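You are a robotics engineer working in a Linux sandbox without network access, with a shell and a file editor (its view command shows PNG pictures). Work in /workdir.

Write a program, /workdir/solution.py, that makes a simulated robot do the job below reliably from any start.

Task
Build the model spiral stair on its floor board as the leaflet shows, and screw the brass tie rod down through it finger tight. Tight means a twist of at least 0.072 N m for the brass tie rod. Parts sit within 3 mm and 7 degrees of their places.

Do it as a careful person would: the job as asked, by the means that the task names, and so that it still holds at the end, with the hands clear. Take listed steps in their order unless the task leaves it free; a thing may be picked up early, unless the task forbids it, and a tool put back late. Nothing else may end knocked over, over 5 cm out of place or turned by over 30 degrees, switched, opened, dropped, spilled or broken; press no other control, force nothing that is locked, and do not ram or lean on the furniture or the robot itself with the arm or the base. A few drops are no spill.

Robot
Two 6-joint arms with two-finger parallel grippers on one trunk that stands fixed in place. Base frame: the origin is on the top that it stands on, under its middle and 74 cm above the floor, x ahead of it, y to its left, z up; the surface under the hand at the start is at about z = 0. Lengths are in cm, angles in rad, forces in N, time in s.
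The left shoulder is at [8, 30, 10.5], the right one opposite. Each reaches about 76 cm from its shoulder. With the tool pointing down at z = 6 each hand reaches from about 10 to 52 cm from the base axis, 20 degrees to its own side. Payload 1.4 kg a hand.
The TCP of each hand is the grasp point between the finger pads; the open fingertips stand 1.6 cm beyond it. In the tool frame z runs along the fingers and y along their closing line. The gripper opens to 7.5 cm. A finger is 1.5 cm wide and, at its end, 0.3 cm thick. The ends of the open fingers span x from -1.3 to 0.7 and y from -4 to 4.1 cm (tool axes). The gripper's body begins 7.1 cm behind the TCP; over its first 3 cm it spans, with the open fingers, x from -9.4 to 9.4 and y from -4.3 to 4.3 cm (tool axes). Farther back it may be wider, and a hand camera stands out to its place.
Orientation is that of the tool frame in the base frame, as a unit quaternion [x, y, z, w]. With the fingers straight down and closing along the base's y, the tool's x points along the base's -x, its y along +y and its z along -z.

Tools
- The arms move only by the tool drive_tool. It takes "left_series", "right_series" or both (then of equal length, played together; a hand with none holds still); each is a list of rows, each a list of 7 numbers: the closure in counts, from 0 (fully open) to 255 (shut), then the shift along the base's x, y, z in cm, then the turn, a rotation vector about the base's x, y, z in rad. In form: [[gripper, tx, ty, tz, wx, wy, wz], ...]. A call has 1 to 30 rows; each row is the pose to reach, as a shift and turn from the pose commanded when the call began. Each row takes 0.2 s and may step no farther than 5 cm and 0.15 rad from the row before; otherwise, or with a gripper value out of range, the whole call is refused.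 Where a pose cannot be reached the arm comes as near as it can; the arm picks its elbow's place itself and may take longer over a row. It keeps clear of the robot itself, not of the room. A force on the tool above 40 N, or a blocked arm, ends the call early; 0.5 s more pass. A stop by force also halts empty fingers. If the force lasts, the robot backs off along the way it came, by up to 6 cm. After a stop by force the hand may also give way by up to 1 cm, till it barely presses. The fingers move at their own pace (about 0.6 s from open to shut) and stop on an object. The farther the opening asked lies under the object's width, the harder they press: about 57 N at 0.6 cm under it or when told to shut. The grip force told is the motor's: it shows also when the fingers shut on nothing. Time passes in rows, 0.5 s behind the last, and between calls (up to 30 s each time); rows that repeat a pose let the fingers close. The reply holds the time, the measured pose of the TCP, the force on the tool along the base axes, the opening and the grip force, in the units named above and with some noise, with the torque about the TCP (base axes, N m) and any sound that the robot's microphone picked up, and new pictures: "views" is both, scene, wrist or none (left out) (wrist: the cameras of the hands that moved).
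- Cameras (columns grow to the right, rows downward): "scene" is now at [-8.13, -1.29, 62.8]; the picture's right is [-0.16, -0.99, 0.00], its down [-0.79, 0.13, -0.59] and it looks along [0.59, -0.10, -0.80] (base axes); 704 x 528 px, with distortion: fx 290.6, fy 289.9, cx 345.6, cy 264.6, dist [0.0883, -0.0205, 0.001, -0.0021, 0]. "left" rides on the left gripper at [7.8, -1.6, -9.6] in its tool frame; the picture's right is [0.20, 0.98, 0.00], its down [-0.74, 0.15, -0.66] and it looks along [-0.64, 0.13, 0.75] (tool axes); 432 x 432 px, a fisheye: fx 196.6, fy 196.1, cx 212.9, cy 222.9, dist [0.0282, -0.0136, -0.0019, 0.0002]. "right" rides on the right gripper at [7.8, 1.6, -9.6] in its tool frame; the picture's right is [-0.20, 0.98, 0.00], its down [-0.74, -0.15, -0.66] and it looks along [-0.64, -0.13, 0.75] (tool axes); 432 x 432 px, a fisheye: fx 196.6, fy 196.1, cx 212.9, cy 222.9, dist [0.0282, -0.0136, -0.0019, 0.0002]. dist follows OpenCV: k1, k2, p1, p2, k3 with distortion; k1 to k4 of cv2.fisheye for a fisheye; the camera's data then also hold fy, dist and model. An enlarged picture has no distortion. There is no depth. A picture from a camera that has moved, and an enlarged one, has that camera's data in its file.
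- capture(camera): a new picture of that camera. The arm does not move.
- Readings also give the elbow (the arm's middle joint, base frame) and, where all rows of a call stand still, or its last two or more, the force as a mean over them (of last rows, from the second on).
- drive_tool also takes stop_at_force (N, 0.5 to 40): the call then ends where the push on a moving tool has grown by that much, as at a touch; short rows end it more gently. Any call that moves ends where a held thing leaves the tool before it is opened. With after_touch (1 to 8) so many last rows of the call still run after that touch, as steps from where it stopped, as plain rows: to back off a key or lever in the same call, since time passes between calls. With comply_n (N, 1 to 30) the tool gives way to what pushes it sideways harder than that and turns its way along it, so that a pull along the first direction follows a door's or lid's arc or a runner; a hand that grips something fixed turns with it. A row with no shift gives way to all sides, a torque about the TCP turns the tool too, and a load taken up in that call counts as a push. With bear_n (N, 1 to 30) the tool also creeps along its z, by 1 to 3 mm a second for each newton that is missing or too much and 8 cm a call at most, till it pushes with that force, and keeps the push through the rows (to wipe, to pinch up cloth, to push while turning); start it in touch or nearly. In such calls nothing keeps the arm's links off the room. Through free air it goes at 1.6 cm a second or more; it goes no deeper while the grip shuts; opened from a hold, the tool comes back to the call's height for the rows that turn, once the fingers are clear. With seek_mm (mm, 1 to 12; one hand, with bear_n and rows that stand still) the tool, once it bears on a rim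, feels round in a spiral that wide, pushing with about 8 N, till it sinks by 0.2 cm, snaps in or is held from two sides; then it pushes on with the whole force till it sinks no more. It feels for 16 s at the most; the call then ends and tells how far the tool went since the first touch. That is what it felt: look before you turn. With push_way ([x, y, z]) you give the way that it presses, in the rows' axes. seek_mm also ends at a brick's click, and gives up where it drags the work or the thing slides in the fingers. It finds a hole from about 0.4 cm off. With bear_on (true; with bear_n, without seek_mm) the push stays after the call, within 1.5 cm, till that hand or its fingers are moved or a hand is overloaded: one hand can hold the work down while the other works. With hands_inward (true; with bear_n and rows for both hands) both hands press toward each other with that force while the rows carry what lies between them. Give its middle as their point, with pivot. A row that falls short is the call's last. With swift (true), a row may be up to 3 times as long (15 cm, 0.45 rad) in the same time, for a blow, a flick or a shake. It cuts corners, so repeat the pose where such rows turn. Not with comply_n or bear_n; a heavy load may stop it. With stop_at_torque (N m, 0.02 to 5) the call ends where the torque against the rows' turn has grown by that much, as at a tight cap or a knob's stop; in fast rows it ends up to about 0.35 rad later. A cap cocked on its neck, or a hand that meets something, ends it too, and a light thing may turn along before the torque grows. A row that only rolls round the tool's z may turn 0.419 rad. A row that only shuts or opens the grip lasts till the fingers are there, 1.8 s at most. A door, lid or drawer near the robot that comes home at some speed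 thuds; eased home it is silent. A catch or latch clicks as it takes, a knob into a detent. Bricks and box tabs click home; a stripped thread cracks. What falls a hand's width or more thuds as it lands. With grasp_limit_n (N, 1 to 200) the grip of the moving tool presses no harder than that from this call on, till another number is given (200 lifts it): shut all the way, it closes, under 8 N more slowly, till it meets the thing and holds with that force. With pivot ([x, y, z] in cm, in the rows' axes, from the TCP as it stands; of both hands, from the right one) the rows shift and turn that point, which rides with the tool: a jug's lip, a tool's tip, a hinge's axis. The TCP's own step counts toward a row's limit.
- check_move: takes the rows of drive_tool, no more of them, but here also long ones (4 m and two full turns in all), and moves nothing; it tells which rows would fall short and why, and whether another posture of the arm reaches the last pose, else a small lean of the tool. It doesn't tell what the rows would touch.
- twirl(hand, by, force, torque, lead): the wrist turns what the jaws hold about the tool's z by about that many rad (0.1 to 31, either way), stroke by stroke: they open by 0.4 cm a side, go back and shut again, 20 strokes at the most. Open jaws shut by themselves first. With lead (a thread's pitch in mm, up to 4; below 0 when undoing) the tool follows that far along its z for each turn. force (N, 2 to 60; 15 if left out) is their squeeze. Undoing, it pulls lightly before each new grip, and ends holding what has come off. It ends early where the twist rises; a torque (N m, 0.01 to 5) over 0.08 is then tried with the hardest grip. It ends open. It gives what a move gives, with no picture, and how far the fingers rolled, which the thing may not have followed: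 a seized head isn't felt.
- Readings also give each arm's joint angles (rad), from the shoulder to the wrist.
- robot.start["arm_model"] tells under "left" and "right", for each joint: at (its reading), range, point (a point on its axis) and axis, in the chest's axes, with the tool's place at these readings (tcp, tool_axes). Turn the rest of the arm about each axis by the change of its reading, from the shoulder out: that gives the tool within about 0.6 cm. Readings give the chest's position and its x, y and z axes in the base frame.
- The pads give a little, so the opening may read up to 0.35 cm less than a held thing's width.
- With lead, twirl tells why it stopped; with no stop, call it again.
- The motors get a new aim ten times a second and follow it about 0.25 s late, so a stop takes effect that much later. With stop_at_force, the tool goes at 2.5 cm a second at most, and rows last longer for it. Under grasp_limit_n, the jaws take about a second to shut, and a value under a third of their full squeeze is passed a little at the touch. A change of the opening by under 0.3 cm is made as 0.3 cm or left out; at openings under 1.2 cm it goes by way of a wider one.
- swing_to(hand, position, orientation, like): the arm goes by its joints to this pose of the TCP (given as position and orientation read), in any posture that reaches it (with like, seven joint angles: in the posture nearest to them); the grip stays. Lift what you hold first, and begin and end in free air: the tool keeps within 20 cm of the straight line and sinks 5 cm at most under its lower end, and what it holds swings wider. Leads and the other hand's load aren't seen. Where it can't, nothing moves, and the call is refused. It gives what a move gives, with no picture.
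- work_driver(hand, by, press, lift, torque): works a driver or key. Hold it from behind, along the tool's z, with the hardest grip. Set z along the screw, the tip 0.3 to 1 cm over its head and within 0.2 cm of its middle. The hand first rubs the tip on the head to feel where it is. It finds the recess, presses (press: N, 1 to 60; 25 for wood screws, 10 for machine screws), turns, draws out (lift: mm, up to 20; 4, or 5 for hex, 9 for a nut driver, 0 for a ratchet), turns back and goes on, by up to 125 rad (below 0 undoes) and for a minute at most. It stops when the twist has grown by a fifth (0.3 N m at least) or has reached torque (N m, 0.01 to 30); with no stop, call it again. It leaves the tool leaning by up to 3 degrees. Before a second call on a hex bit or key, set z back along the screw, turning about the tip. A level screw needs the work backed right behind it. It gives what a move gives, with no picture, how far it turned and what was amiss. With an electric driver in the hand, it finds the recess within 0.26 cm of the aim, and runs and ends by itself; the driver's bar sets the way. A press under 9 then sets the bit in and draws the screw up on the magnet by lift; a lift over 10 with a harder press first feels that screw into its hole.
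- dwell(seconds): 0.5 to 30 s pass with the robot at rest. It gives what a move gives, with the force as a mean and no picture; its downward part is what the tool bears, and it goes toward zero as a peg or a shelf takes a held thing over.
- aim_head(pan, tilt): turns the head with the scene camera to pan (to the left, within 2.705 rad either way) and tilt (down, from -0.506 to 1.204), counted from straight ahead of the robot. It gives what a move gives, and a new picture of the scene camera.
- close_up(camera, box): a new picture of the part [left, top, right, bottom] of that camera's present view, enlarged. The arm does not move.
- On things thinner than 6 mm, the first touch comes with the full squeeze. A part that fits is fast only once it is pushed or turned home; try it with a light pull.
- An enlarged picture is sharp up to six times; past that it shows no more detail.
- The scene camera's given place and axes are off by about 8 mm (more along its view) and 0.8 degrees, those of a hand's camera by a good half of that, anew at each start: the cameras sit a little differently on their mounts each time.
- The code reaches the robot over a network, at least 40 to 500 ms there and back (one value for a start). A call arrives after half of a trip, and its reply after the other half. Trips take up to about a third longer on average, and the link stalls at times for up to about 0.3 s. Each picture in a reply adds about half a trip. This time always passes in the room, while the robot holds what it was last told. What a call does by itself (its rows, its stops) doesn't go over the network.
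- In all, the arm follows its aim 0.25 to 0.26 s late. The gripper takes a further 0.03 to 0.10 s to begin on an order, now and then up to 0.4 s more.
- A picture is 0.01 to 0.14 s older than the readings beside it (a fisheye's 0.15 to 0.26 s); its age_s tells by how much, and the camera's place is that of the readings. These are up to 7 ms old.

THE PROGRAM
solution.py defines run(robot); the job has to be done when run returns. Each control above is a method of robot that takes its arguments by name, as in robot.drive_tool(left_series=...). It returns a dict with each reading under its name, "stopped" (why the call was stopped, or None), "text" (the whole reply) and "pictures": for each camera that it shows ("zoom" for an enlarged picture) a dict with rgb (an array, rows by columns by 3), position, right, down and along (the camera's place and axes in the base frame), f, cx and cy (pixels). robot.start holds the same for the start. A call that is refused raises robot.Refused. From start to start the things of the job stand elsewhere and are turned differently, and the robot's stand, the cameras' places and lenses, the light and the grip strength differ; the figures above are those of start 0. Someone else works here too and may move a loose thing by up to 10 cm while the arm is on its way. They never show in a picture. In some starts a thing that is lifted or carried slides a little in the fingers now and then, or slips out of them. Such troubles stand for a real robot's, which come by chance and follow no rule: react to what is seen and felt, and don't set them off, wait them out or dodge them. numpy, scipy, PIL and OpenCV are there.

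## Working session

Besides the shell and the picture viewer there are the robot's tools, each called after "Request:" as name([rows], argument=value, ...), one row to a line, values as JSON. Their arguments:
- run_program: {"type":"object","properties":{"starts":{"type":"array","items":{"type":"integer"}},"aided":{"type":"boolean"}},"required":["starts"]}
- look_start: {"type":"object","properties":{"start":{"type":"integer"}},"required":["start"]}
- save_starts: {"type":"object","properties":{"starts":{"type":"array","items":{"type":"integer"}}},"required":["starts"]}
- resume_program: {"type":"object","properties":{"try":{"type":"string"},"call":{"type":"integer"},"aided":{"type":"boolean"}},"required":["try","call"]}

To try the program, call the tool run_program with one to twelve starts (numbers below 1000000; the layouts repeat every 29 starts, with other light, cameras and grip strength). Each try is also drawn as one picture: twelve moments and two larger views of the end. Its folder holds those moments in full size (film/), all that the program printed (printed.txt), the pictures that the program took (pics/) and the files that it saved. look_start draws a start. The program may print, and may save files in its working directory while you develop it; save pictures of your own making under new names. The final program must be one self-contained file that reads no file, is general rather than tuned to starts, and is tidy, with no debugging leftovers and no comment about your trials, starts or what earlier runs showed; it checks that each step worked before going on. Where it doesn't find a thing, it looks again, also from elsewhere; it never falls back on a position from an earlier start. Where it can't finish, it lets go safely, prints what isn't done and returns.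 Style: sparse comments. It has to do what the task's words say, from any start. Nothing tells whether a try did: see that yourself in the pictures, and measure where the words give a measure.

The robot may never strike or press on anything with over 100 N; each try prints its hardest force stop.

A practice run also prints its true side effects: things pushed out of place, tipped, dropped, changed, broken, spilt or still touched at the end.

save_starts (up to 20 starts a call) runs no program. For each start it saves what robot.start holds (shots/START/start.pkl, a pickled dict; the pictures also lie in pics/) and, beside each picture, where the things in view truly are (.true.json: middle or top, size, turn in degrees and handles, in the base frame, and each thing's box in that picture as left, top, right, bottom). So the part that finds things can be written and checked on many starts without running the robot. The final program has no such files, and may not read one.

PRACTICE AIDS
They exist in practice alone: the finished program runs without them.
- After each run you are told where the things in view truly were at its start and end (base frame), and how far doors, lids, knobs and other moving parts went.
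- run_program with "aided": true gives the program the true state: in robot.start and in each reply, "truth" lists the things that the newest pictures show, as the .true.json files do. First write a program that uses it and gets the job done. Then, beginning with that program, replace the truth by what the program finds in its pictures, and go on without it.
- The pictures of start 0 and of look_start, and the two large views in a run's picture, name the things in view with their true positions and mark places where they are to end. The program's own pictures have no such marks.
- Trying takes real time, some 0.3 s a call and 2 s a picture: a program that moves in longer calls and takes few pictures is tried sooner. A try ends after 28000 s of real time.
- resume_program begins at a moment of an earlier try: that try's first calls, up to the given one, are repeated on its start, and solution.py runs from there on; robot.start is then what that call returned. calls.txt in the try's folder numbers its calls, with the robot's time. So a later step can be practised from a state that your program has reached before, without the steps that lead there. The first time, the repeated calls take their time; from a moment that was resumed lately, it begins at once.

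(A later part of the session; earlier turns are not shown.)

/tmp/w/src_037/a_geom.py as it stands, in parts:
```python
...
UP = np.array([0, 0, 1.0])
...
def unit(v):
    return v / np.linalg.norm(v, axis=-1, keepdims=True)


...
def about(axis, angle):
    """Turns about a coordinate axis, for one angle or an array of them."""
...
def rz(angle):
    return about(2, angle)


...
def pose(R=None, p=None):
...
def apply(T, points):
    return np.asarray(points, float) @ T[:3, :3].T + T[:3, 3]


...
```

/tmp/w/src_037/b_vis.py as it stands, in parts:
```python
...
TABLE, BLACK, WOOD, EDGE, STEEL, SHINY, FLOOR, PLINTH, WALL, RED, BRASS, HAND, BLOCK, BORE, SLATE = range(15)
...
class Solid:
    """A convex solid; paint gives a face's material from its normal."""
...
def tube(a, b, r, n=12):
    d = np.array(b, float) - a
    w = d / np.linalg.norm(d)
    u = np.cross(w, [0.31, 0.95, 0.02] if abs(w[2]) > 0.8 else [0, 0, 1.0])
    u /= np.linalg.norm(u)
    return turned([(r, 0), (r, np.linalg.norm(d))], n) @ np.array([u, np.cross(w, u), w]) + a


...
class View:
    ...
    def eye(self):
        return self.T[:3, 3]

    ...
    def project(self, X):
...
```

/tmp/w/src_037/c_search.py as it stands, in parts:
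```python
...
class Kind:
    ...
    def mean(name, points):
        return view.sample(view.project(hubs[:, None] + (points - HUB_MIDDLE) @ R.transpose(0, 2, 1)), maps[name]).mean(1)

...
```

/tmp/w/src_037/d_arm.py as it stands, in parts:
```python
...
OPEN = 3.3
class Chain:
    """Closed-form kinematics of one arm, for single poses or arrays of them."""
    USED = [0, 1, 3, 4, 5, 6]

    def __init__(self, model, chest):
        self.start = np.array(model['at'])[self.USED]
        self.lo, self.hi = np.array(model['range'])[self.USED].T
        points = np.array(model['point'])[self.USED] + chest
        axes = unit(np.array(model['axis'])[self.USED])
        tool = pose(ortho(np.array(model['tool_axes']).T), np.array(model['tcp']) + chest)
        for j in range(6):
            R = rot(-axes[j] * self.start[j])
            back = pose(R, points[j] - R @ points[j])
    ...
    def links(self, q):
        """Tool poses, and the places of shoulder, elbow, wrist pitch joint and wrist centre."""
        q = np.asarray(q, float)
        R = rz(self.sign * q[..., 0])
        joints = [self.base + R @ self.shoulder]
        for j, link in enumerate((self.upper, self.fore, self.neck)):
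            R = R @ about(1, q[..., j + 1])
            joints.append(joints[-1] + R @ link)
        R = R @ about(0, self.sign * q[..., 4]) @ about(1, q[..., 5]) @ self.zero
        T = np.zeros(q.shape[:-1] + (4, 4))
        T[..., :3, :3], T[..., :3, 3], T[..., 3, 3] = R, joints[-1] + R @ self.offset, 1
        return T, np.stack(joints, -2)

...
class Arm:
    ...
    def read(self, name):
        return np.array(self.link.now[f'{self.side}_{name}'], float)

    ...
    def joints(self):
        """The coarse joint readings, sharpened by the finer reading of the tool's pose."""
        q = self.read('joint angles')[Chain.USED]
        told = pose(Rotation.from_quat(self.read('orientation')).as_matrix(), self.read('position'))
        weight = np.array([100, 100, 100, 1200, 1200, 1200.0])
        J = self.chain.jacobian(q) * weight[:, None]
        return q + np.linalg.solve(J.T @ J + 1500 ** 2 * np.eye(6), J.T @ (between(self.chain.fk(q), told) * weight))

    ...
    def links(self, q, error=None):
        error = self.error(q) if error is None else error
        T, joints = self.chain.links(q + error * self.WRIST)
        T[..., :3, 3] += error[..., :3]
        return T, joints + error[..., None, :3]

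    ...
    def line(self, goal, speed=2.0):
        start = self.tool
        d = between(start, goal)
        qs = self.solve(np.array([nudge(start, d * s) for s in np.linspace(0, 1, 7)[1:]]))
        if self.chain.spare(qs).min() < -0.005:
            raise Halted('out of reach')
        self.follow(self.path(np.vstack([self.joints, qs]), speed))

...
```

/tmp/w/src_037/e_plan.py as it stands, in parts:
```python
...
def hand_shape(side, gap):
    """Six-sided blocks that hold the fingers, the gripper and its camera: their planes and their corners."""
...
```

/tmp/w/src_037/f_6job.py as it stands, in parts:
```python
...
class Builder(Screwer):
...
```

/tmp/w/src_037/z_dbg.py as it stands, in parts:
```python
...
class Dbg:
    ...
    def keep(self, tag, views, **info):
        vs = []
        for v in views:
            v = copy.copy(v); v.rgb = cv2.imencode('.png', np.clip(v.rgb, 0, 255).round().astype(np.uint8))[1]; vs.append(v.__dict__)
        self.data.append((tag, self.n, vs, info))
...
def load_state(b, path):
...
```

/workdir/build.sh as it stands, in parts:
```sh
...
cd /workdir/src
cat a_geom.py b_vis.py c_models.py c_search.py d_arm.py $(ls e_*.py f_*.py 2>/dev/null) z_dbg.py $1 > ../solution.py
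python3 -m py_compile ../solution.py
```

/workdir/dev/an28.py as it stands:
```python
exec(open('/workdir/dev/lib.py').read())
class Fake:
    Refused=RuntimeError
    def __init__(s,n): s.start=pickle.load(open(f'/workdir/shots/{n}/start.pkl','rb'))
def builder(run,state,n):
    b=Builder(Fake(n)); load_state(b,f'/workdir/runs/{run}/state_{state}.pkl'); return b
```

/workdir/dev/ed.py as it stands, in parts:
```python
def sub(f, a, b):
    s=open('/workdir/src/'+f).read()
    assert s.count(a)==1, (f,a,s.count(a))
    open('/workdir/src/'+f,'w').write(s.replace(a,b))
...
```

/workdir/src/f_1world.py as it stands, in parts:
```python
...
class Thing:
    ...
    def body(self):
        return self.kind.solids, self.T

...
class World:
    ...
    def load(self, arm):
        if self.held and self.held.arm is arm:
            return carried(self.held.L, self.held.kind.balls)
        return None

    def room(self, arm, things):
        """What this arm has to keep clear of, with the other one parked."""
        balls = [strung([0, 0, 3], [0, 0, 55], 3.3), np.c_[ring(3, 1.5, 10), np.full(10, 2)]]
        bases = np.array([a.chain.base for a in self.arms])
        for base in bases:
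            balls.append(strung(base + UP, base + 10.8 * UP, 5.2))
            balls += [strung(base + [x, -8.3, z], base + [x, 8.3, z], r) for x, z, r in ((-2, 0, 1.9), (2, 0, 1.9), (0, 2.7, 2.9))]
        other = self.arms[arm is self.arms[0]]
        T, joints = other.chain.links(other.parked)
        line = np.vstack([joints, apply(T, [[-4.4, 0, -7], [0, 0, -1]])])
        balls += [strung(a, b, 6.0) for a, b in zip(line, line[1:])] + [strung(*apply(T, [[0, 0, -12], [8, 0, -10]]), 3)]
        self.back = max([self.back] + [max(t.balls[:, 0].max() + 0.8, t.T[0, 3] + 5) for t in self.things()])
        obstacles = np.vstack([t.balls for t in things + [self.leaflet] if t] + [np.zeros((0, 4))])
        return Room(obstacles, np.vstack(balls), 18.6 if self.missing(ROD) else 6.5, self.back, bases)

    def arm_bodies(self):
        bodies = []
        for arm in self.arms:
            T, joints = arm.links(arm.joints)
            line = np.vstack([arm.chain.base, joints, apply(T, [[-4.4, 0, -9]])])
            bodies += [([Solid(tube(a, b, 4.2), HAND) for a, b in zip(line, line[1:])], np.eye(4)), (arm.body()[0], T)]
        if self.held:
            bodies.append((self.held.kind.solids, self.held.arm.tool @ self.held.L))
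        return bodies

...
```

Request:
run_program(starts=[26], aided=true)

```text
start 26: the program ran to its end; ended at 74 s after 49 calls; force stops 0; side effects: none; picture: runs/039_start26/film.png
truly, at the start (base frame, cm): stair floor board middle [32.5, 22.2, 3.2], turned -88.0 degrees; stair tread middle [47.8, 48.1, 3.3], turned 130.0 degrees; stair tread middle [11.8, 13.4, 3.3], turned 157.0 degrees; stair tread middle [24.4, 35.1, 3.3], turned 173.0 degrees; stair tread middle [15.6, 37.1, 3.3], turned 99.0 degrees; stair tread middle [47.4, 19.6, 3.3], turned -141.0 degrees; stair tread middle [36.5, 40.9, 3.3], turned -55.0 degrees; stair tread middle [13.4, 48.1, 3.3], turned -34.0 degrees; stair tread middle [23.5, 5.6, 3.3], turned -53.0 degrees; stair tread middle [15.3, 56.8, 3.3], turned -156.0 degrees; stair landing middle [40.9, 4.9, 3.4], turned 3.0 degrees; brass tie rod middle [25.4, 49.1, 9.6], turned 90.0 degrees; red doll t-shirt middle [35.8, -27.8, 2.0], its own corners (two of the hem, then the upper outer ends) [[31.4, -25.7, 0.1], [34.6, -26.1, 0.2], [29.6, -24.8, 0.3], [38.9, -33.2, 0.1]], the middle of its top edge [36.6, -20.9, 0.2], 28% lying open; brick panel pack middle [24.5, 65.0, 0.8], turned -10.0 degrees; brown card box right side middle [14.8, 74.8, 0.2], turned to -0.0 degrees (shut 90.0, open 0.0); brown card box right back ear middle [23.8, 74.8, 0.2], turned to 0.0 degrees (shut 90.0, open 0.0)
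truly, at the end (base frame, cm): stair floor board middle [32.5, 22.2, 3.2], turned -88.0 degrees; stair tread middle [47.8, 48.1, 3.3], turned 130.0 degrees; stair tread middle [24.4, 35.1, 3.3], turned 173.0 degrees; stair tread middle [15.6, 37.1, 3.3], turned 99.0 degrees; stair tread middle [47.4, 19.6, 3.3], turned -141.0 degrees; stair tread middle [36.5, 40.9, 3.3], turned -55.0 degrees; stair tread middle [13.4, 48.1, 3.3], turned -34.0 degrees; stair tread middle [23.5, 5.6, 3.3], turned -53.0 degrees; stair tread middle [15.3, 56.8, 3.3], turned -156.0 degrees; stair landing middle [40.9, 4.9, 3.4], turned 3.0 degrees; brass tie rod middle [25.4, 49.1, 9.6], turned 90.0 degrees; folded red doll t-shirt middle [34.5, -63.0, 3.0], turned -89.0 degrees; folded red doll t-shirt middle [35.3, -62.7, 1.0], turned -91.0 degrees; leaflet middle [63.2, 19.1, 13.3], turned -90.0 degrees; red doll t-shirt middle [35.8, -27.8, 2.0], its own corners (two of the hem, then the upper outer ends) [[31.4, -25.7, 0.1], [34.6, -26.1, 0.2], [29.6, -24.8, 0.3], [38.9, -33.2, 0.1]], the middle of its top edge [36.6, -20.9, 0.2], 28% lying open
truly, parts that move: brown card box right side turns from 90 (shut) to 0 (open) degrees: -0 at the start, -0 to -0 on the way, -0 at the end; brown card box right back ear turns from 90 (shut) to 0 (open) degrees: 0 at the start, 0 to 0 on the way, 0 at the end
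```

```bash
cd /workdir && cat > dev/an52.py <<'E'
exec(open('/workdir/dev/an28.py').read())
b=Builder(Fake(26)); arm=b.arms[0]
log,data=load('039_start26')
print(arm.chain.shoulder,arm.chain.upper,arm.chain.fore,arm.chain.neck,arm.chain.offset,arm.chain.zero)
def circ(im,view,c,r,col):
    d=unit(c-view.eye); a=unit(np.cross(d,UP)); e=np.cross(d,a)
    th=np.linspace(0,2*np.pi,30)
    uv=view.project(c+r*(np.outer(np.cos(th),a)+np.outer(np.sin(th),e)))
    cv2.polylines(im,[np.round(uv).astype(np.int32)],True,col,1,cv2.LINE_AA)
ims=[]
for t,n,vs,i in data:
    if t!='arm': continue
    q=i['q']; T,J=arm.chain.links(q)
    v=vs[1]; im=np.clip((v.rgb[:,:,::-1]/255)**0.6*255,0,255).astype(np.uint8).copy()
    R=rz(arm.chain.sign*q[0])@about(1,q[1:4].sum())
    for p in J: circ(im,v,p,0.3,(0,255,255))
    for s in range(-10,11,2): circ(im,v,J[3]+s*R[:,0],0.15,(0,255,0) if s>0 else (0,0,255))
    circ(im,v,J[3],4.2,(255,255,0)); circ(im,v,J[2],4.2,(255,255,0))
    ims.append(cv2.resize(im,None,fx=0.75,fy=0.75,interpolation=cv2.INTER_AREA))
cv2.imwrite('/tmp/w/m.jpg',np.vstack([np.hstack(ims[i:i+3]) for i in (0,3,6)]))
E
python3 dev/an52.py
```

```text
[ 2.  -0.  10.5] [ 0.   0.  26.4] [-6.  -0.  24.5] [-0.   0.   7.4] [ 4.4  -0.   16.64] [[ 1.  0. -0.]
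 [-0.  0. -1.]
 [-0.  1.  0.]]
```

View /tmp/w/m.jpg

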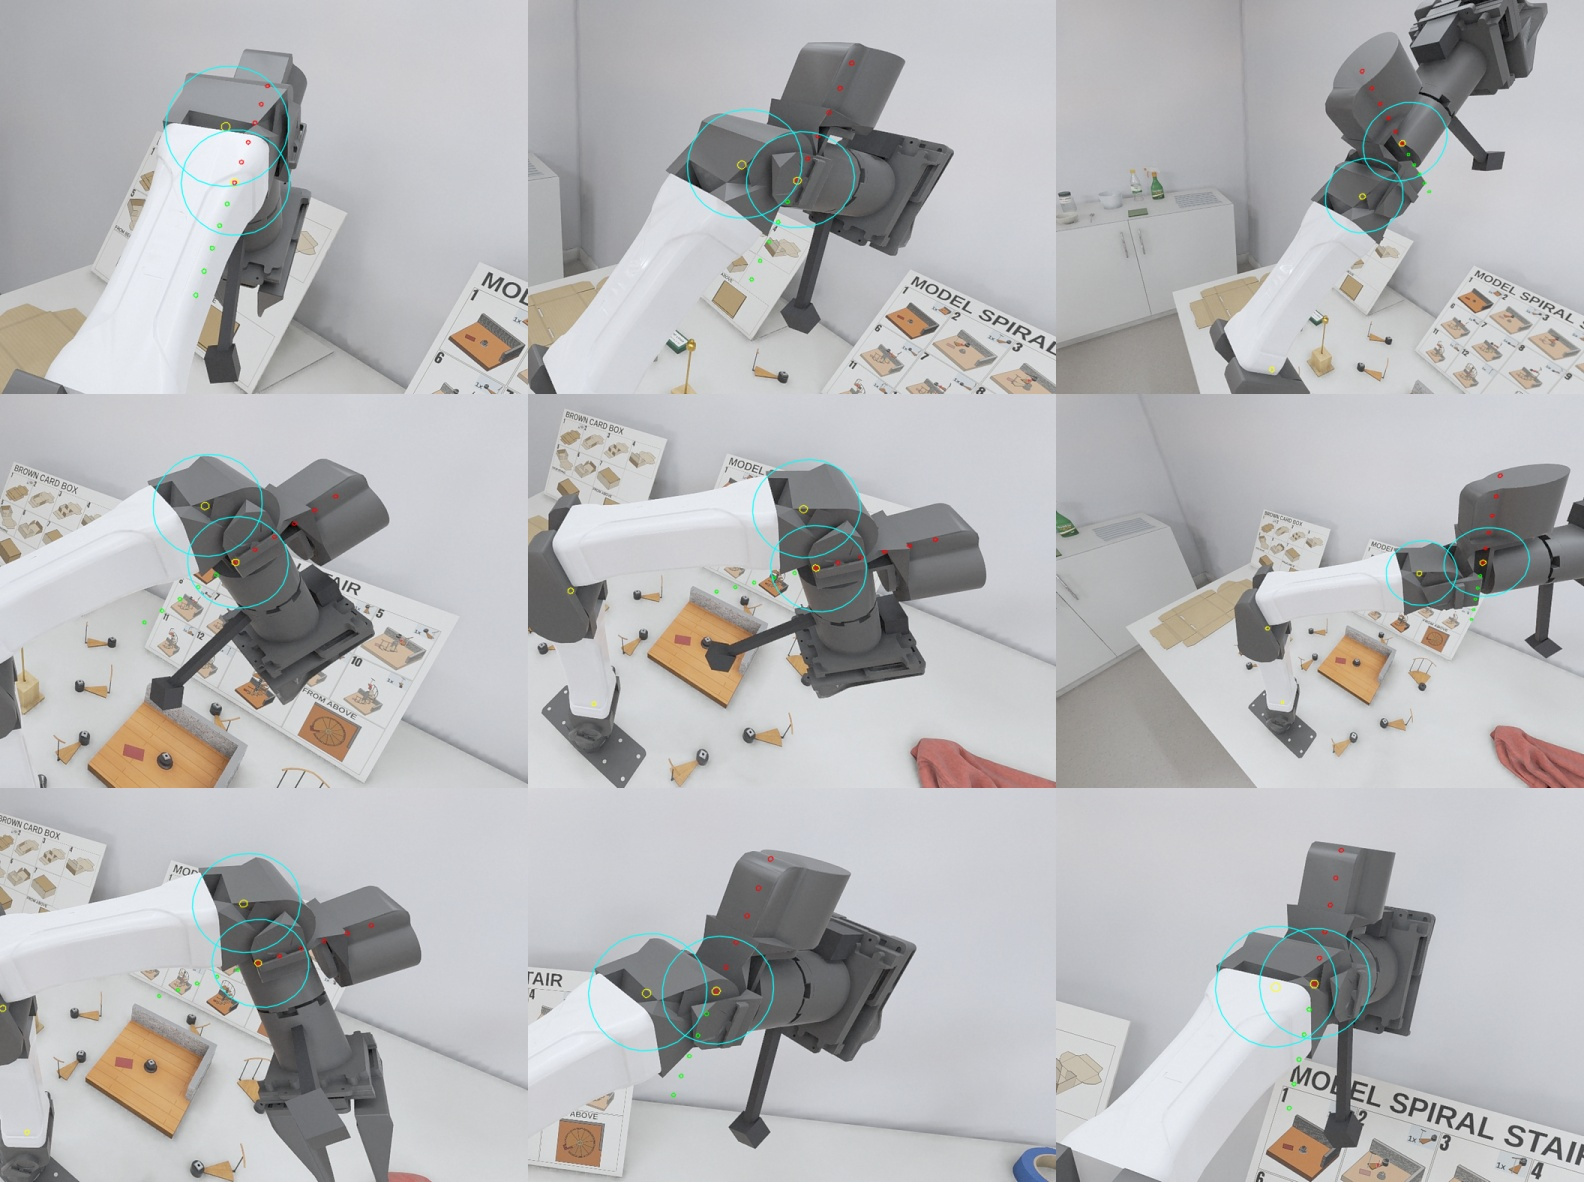

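```bash
cd /workdir && cat > dev/an52.py <<'E'
exec(open('/workdir/dev/an28.py').read())
b=Builder(Fake(26)); arm=b.arms[0]
log,data=load('039_start26')
def circ(im,view,c,r,col):
    d=unit(c-view.eye); a=unit(np.cross(d,UP)); e=np.cross(d,a)
    th=np.linspace(0,2*np.pi,30)
    uv=view.project(c+r*(np.outer(np.cos(th),a)+np.outer(np.sin(th),e)))
    cv2.polylines(im,[np.round(uv).astype(np.int32)],True,col,1,cv2.LINE_AA)
def box(im,view,T,xs,ys,zs,col):
    P=np.array(list(itertools.product(xs,ys,zs)),float); uv=np.round(view.project(apply(T,P))).astype(int)
    for i in range(8):
        for k in (1,2,4):
            if not i&k: cv2.line(im,tuple(map(int,uv[i])),tuple(map(int,uv[i|k])),col,1,cv2.LINE_AA)
ims=[]
for t,n,vs,i in data:
    if t!='arm': continue
    q=i['q']; T,J=arm.chain.links(q)
    v=vs[1]; im=np.clip((v.rgb[:,:,::-1]/255)**0.6*255,0,255).astype(np.uint8).copy()
    R=rz(arm.chain.sign*q[0])@about(1,q[1:4].sum())
    box(im,v,pose(R,J[3]),(-10,-3.2),(-3.1,3.1),(-2,5),(0,255,0))
    P=hand_shape('left',OPEN)[2]
    for a,c in ((16,24),(24,32),(32,40),(40,48)):
        p=P[a:c]; box(im,v,T,(p[:,0].min(),p[:,0].max()),(p[:,1].min(),p[:,1].max()),(p[:,2].min(),p[:,2].max()),(0,200,255))
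    circ(im,v,J[3],4.2,(255,255,0)); circ(im,v,J[2],4.2,(255,255,0))
    ims.append(cv2.resize(im,None,fx=0.75,fy=0.75,interpolation=cv2.INTER_AREA))
cv2.imwrite('/tmp/w/m.jpg',np.vstack([np.hstack(ims[i:i+3]) for i in (0,3,6)]))
E
python3 dev/an52.py
```

```text
(no output)
```

View /tmp/w/m.jpg

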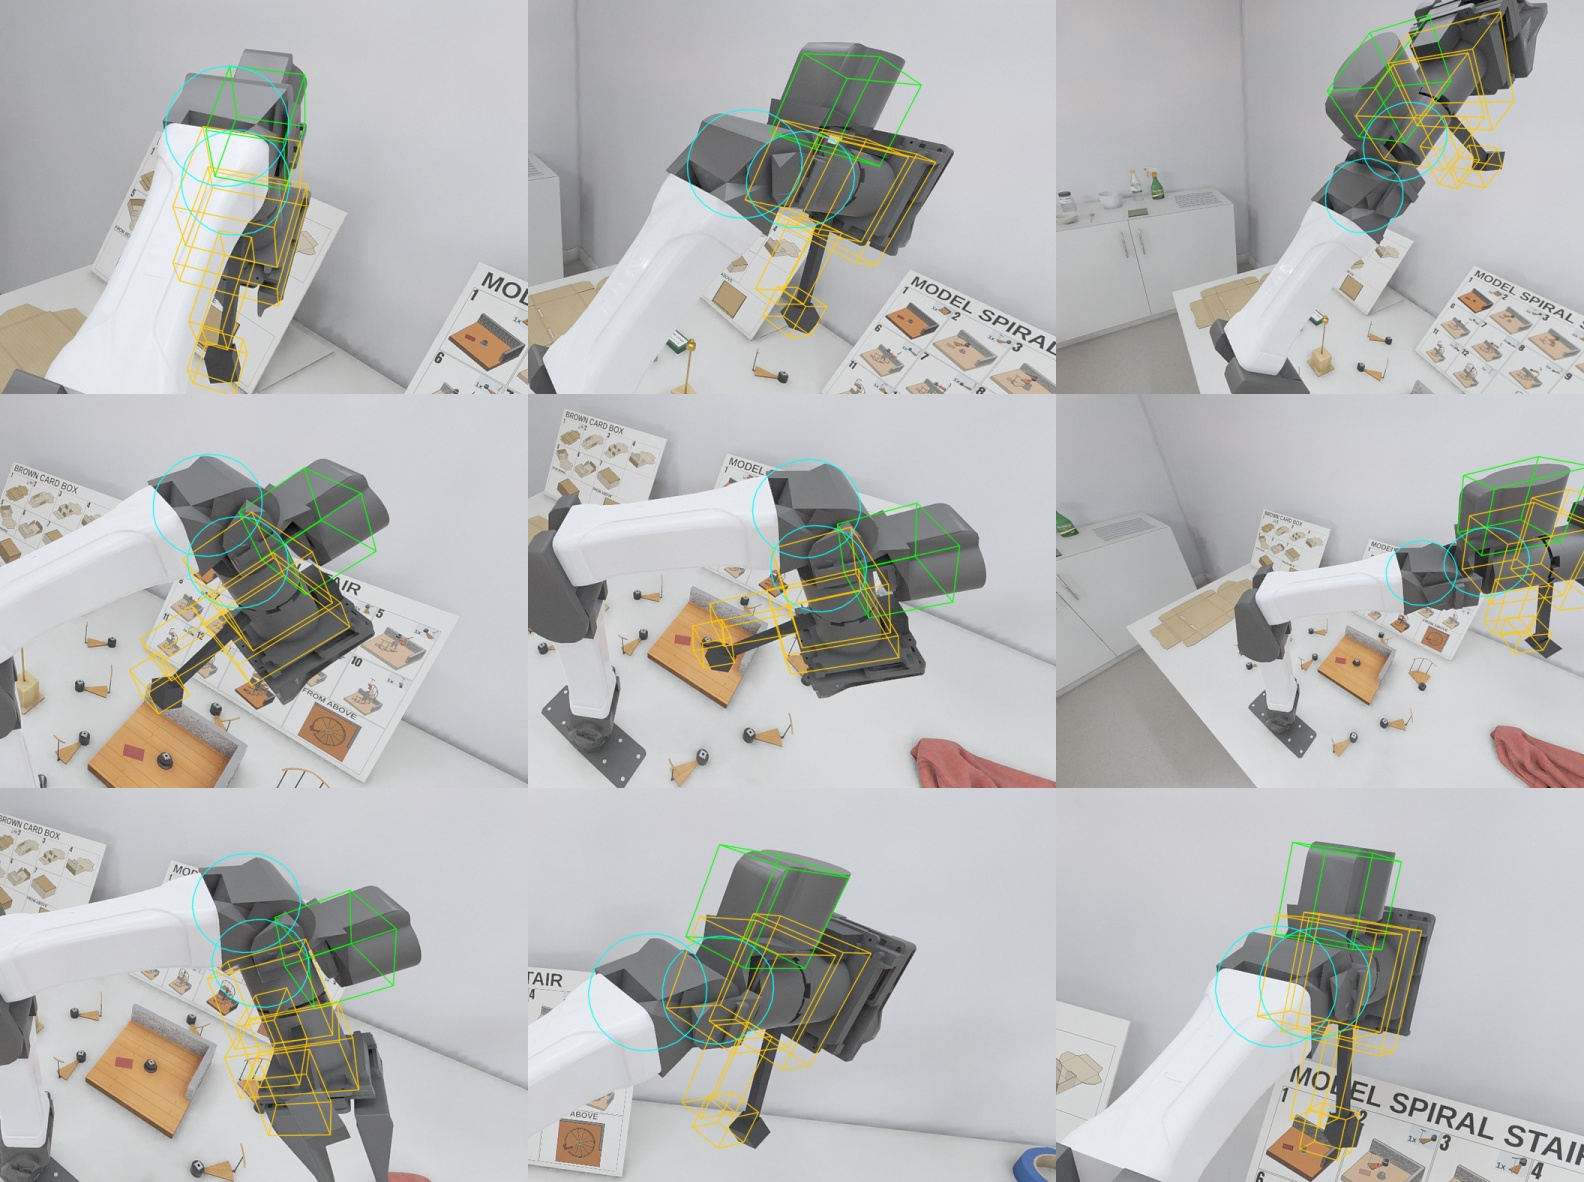

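```bash
cd /workdir && cp -r src /tmp/w/src_039 && grep -n "links(" src/[d-f]*.py | cut -c1-170 && python3 - <<'E'
exec(open('/workdir/dev/ed.py').read())
sub('d_arm.py','''        """Tool poses, and the places of shoulder, elbow, wrist pitch joint and wrist centre."""''','''        """Tool poses, and the places of shoulder, elbow, wrist pitch joint, wrist centre and the motor beside that."""''')
sub('d_arm.py','''        for j, link in enumerate((self.upper, self.fore, self.neck)):
            R = R @ about(1, q[..., j + 1])
            joints.append(joints[-1] + R @ link)
''','''        for j, link in enumerate((self.upper, self.fore, self.neck)):
            R = R @ about(1, q[..., j + 1])
            joints.append(joints[-1] + R @ link)
        joints.append(joints[3] + R @ self.MOTOR)
''')
sub('d_arm.py','R, joints[-1] + R @ self.offset, 1','R, joints[3] + R @ self.offset, 1')
sub('d_arm.py','''    USED = [0, 1, 3, 4, 5, 6]
''','''    USED = [0, 1, 3, 4, 5, 6]
    MOTOR = np.array([-8.0, 0, 1.4])
''')
sub('f_1world.py',"line = np.vstack([joints, apply(T, [[-4.4, 0, -7], [0, 0, -1]])])","line = np.vstack([joints, joints[3], apply(T, [[-4.4, 0, -7], [0, 0, -1]])])")
sub('f_1world.py',"line = np.vstack([arm.chain.base, joints, apply(T, [[-4.4, 0, -9]])])\n            bodies += [([Solid(tube(a, b, 4.2), HAND) for a, b in zip(line, line[1:])], np.eye(4)), (arm.body()[0], T)]",
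"line = np.vstack([arm.chain.base, joints])\n            links = list(zip(line, line[1:])) + [(joints[3], apply(T, np.array([-4.4, 0, -9])))]\n            bodies += [([Solid(tube(a, b, 4.2), HAND) for a, b in links], np.eye(4)), (arm.body()[0], T)]")
E
cat > dev/an53.py <<'E'
exec(open('/workdir/dev/an28.py').read())
import re
for run in sorted(glob.glob('/workdir/runs/03[267]_start*')):
    name=run.split('/')[-1]; s=int(name.split('start')[1])%29
    log,data=pickle.load(open(run+'/data.pkl','rb'))
    states=sorted(int(f[-8:-4]) for f in glob.glob(run+'/state_*.pkl'))
    res=[]
    b=Builder(Fake(s))
    for a,z in zip(states,states[1:]+[len(log)]):
        load_state(b,f'{run}/state_{a:04d}.pkl'); w=b.world
        things=w.things()
        if not things: continue
        balls=np.vstack([t.balls for t in things]); own=np.concatenate([[t.kind.name]*len(t.balls) for t in things])
        for n in range(a+1,z+1):
            nm,args,rep=log[n-1]
            if nm!='drive_tool': continue
            b.link.now={**b.link.now,**rep}
            for arm in b.arms:
                if arm.side+'_series' not in args: continue
                T,J=arm.links(arm.joints)
                for tag,line,r in (('motor',np.linspace(J[3],J[4],5)[1:],4.2),('upper',J[0]+np.linspace(0.3,1,8)[:,None]*(J[1]-J[0]),3.4)):
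                    d=(cdist(line,balls[:,:3])-balls[:,3]).min(0)-r
                    res.append((tag,round(float(d.min()),1),n,arm.side[0],own[d.argmin()]))
    out=[]
    for tag in ('motor','upper'):
        r=sorted([x for x in res if x[0]==tag],key=lambda x:x[1]); keep=[]
        for x in r:
            if x[1]<2 and all(abs(x[2]-y[2])>12 for y in keep): keep.append(x)
        out+=keep[:3]
    print(name,[(x[0],x[1],x[2],x[3],str(x[4])) for x in out])
E
python3 dev/an53.py
```

```text
src/d_arm.py:28:    def links(self, q):
src/d_arm.py:42:        return self.links(q)[0]
src/d_arm.py:137:    def links(self, q, error=None):
src/d_arm.py:139:        T, joints = self.chain.links(q + error * self.WRIST)
src/d_arm.py:145:        return self.links(self.joints)[0]
src/d_arm.py:162:        T, joints = self.links(self.joints)
src/d_arm.py:179:            error[3:] += np.linalg.solve(spin, between(self.links(q, error)[0], true)[3:])
src/d_arm.py:180:        error[:3] += between(self.links(q, error)[0], true)[:3]
src/e_plan.py:35:        T, joints = arm.links(np.atleast_2d(qs))
src/f_1world.py:140:        T, joints = other.chain.links(other.parked)
src/f_1world.py:150:            T, joints = arm.links(arm.joints)
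src/f_2moves.py:27:        DBG.say('route', arm.side, len(route), arm.links(route)[0][:, :3, 3].round(0).tolist())  #D
032_start12 []Traceback (most recent call last):
  File "/workdir/dev/an53.py", line 5, in <module>
    log,data=pickle.load(open(run+'/data.pkl','rb'))
                         ~~~~^^^^^^^^^^^^^^^^^^^^^^
FileNotFoundError: [Errno 2] No such file or directory: '/workdir/runs/032_start13/data.pkl'
```

```bash
cd /workdir && sed -i "s|    log,data=pickle.load(open(run+'/data.pkl','rb'))|    if not os.path.exists(run+'/data.pkl'): continue\n    log,data=pickle.load(open(run+'/data.pkl','rb'))|" dev/an53.py && python3 dev/an53.py
```

```text
032_start12 []
032_start15 []
032_start16 []Traceback (most recent call last):
  File "/workdir/dev/an53.py", line 7, in <module>
    states=sorted(int(f[-8:-4]) for f in glob.glob(run+'/state_*.pkl'))
  File "/workdir/dev/an53.py", line 7, in <genexpr>
    states=sorted(int(f[-8:-4]) for f in glob.glob(run+'/state_*.pkl'))
                  ~~~^^^^^^^^^^
ValueError: invalid literal for int() with base 10: 'over'
```

```bash
cd /workdir && sed -i "s|state_\*.pkl|state_0*.pkl|" dev/an53.py && python3 dev/an53.py
```

```text
032_start12 []
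032_start15 []
032_start16 []
036_start12 []
036_start36 []
036_start41 []
036_start43 []
036_start45 [('motor', -1.1, 213, 'l', 'tie rod'), ('motor', 0.7, 178, 'l', 'tie rod')]
036_start46 []
037_start19 []
037_start20 []
037_start21 []
037_start22 []
037_start23 [('upper', 1.8, 355, 'l', 'tie rod')]
037_start24 []
037_start25 [('motor', -1.7, 157, 'l', 'tie rod')]
037_start26 [('motor', -3.9, 396, 'l', 'tread'), ('motor', 0.1, 329, 'l', 'tread')]
037_start27 []
037_start28 [('motor', 0.4, 374, 'r', 'tie rod')]
```

```bash
cd /workdir && cat > dev/an54.py <<'E'
exec(open('/workdir/dev/an28.py').read())
b=builder('037_start23','0342',23); w=b.world; arm=b.arms[0]
log,data=pickle.load(open('/workdir/runs/037_start23/data.pkl','rb'))
print(w.rod.T[:3,3], w.rod.balls[-3:], w.rod.balls[:,2].max())
for n in range(343,364):
    name,args,rep=log[n-1]
    if name!='drive_tool': continue
    b.link.now={**b.link.now,**rep}
    q=arm.joints; T,J=arm.links(q)
    top=w.rod.T[:3,3]*[1,1,0]+18.6*UP
    R=rz(arm.chain.sign*q[0])@about(1,q[1])
    print(n,q.round(2),'elbow',J[1].round(1),rep['left_elbow'],'rod top in upper frame',((top-J[0])@R).round(1),'F',rep['left_contact_force'],'leant' in rep['text'], len(args['left_series']))
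log,data=load('039_start26')
b=Builder(Fake(26)); arm=b.arms[0]
def box(im,view,T,xs,ys,zs,col):
    P=np.array(list(itertools.product(xs,ys,zs)),float); uv=np.round(view.project(apply(T,P))*2+0.5).astype(int)
    for i in range(8):
        for k in (1,2,4):
            if not i&k: cv2.line(im,tuple(map(int,uv[i])),tuple(map(int,uv[i|k])),col,1,cv2.LINE_AA)
ims=[]
for t,n,vs,i in [d for d in data if d[0]=='arm'][3:]:
    q=i['q']; T,J=arm.chain.links(q)
    v=vs[0]; im=cv2.resize(np.clip((v.rgb[:,:,::-1]/255)**0.7*255,0,255).astype(np.uint8),None,fx=2,fy=2,interpolation=cv2.INTER_CUBIC)
    box(im,v,pose(rz(arm.chain.sign*q[0])@about(1,q[1]),J[0]),(-3,3),(-3,3),(0,26.4),(0,255,0))
    c=(v.project(J[:3]).mean(0)*2).astype(int); im=np.pad(im,((300,300),(300,300),(0,0)))
    ims.append(im[c[1]+40:c[1]+560,c[0]+40:c[0]+560])
cv2.imwrite('/tmp/w/m.jpg',np.vstack([np.hstack(ims[i:i+3]) for i in (0,3)]))
E
python3 dev/an54.py
```

```text
Traceback (most recent call last):
  File "/workdir/dev/an54.py", line 2, in <module>
    b=builder('037_start23','0342',23); w=b.world; arm=b.arms[0]
  File "<string>", line 6, in builder
  File "z_dbg.py", line 70, in load_state
FileNotFoundError: [Errno 2] No such file or directory: '/workdir/runs/037_start23/state_0342.pkl'
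```

View /tmp/w/m.jpg

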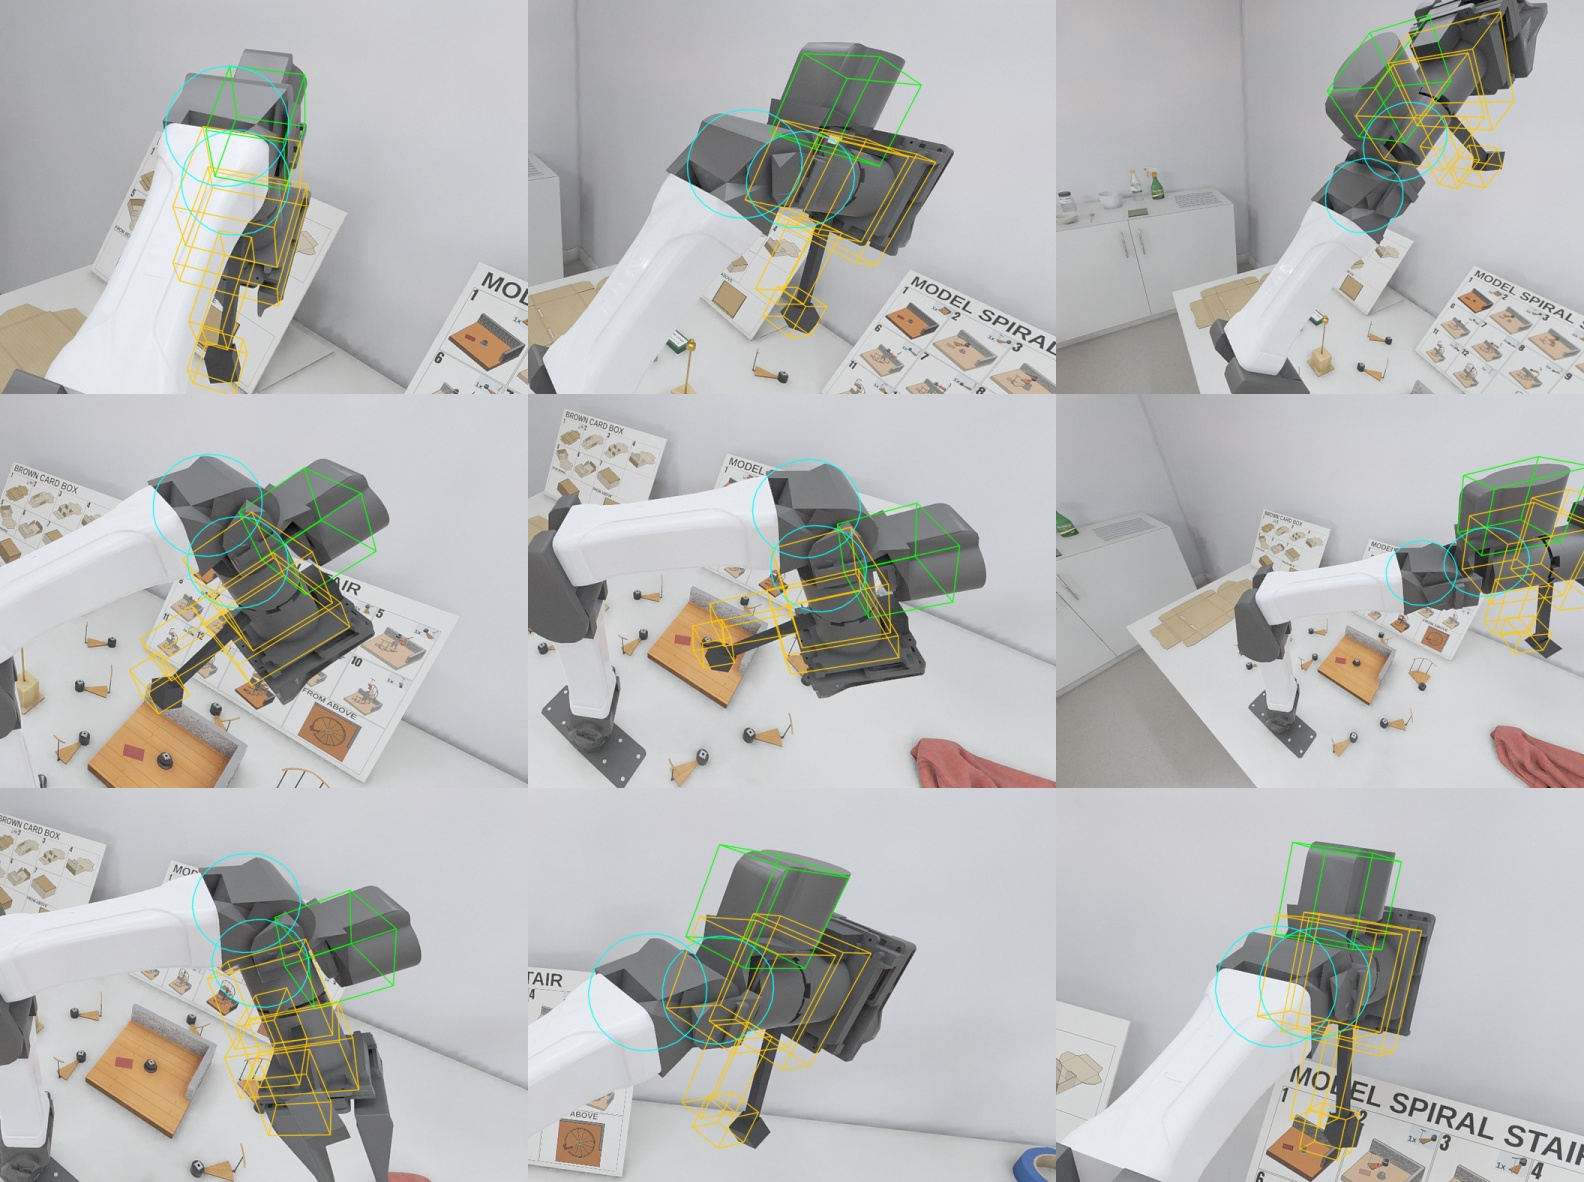

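```bash
cd /workdir && sed -i "s/'0342'/'0265'/" dev/an54.py && python3 dev/an54.py && python3 -c "
import cv2; im=cv2.imread('/tmp/w/m.jpg'); cv2.imwrite('/tmp/w/m2.jpg',cv2.resize(im,None,fx=0.8,fy=0.8))"
```

```text
[24.48 18.78  0.6 ] [[25.14 18.79 17.53  0.32]
 [25.03 19.33 16.61  0.32]
 [25.03 19.33 17.48  0.32]] 18.42780269058305
344 [ 0.56  0.88  0.67  1.3   1.04 -1.16] elbow [24.5 18.  27. ] [25.0, 18.19, 27.4] rod top in upper frame [ 6.2  0.7 20.7] F [0.5, -1.3, 1.3] False 9
347 [ 0.57  0.87  0.93  1.05  1.04 -1.15] elbow [24.3 17.8 27.1] [24.71, 17.98, 27.5] rod top in upper frame [ 6.3  1.  20.7] F [-0.4, 0.0, -0.8] False 8
350 [ 0.57  0.87  1.02  0.96  1.04 -1.14] elbow [24.2 17.9 27.3] [24.68, 18.11, 27.6] rod top in upper frame [ 6.4  0.9 20.6] F [-4.9, 2.5, -1.3] False 8
351 [ 0.57  0.87  1.01  0.96  1.04 -1.14] elbow [24.2 17.9 27.3] [24.68, 18.11, 27.6] rod top in upper frame [ 6.4  0.9 20.6] F [-1.9, 1.2, 0.0] False 4
352 [ 0.57  0.87  1.01  0.97  1.05 -1.14] elbow [24.1 17.8 27.2] [24.59, 18.01, 27.61] rod top in upper frame [ 6.4  1.  20.6] F [-0.1, -0.2, -0.7] False 4
353 [ 0.57  0.87  1.01  0.97  1.05 -1.14] elbow [24.1 17.8 27.3] [24.59, 18.01, 27.61] rod top in upper frame [ 6.4  1.  20.6] F [-2.6, 1.0, -1.5] False 4
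354 [ 0.57  0.87  1.01  0.97  1.05 -1.14] elbow [24.1 17.8 27.3] [24.59, 18.01, 27.61] rod top in upper frame [ 6.4  1.  20.6] F [-3.3, 1.1, -0.1] False 2
355 [ 0.57  0.92  0.58  1.34  1.04 -1.15] elbow [24.9 17.3 26.1] [25.39, 17.48, 26.49] rod top in upper frame [ 5.3  1.  20.9] F [-5.2, 1.6, -1.9] True 9
359 [1.   0.43 1.2  1.   1.86 0.49] elbow [12.5 18.8 34.1] [13.0, 19.1, 34.5] rod top in upper frame [12.3 10.1 15. ] F [0.4, -2.0, 1.0] True 22
362 [1.02 0.41 1.27 0.94 1.87 0.51] elbow [12.1 19.1 34.3] [12.49, 19.4, 34.68] rod top in upper frame [12.4 10.4 14.7] F [-0.1, 0.1, -0.4] False 6
363 [1.03 0.4  1.32 0.9  1.87 0.53] elbow [11.9 19.2 34.4] [12.31, 19.51, 34.81] rod top in upper frame [12.4 10.6 14.5] F [0.9, -2.3, 1.7] False 5
```

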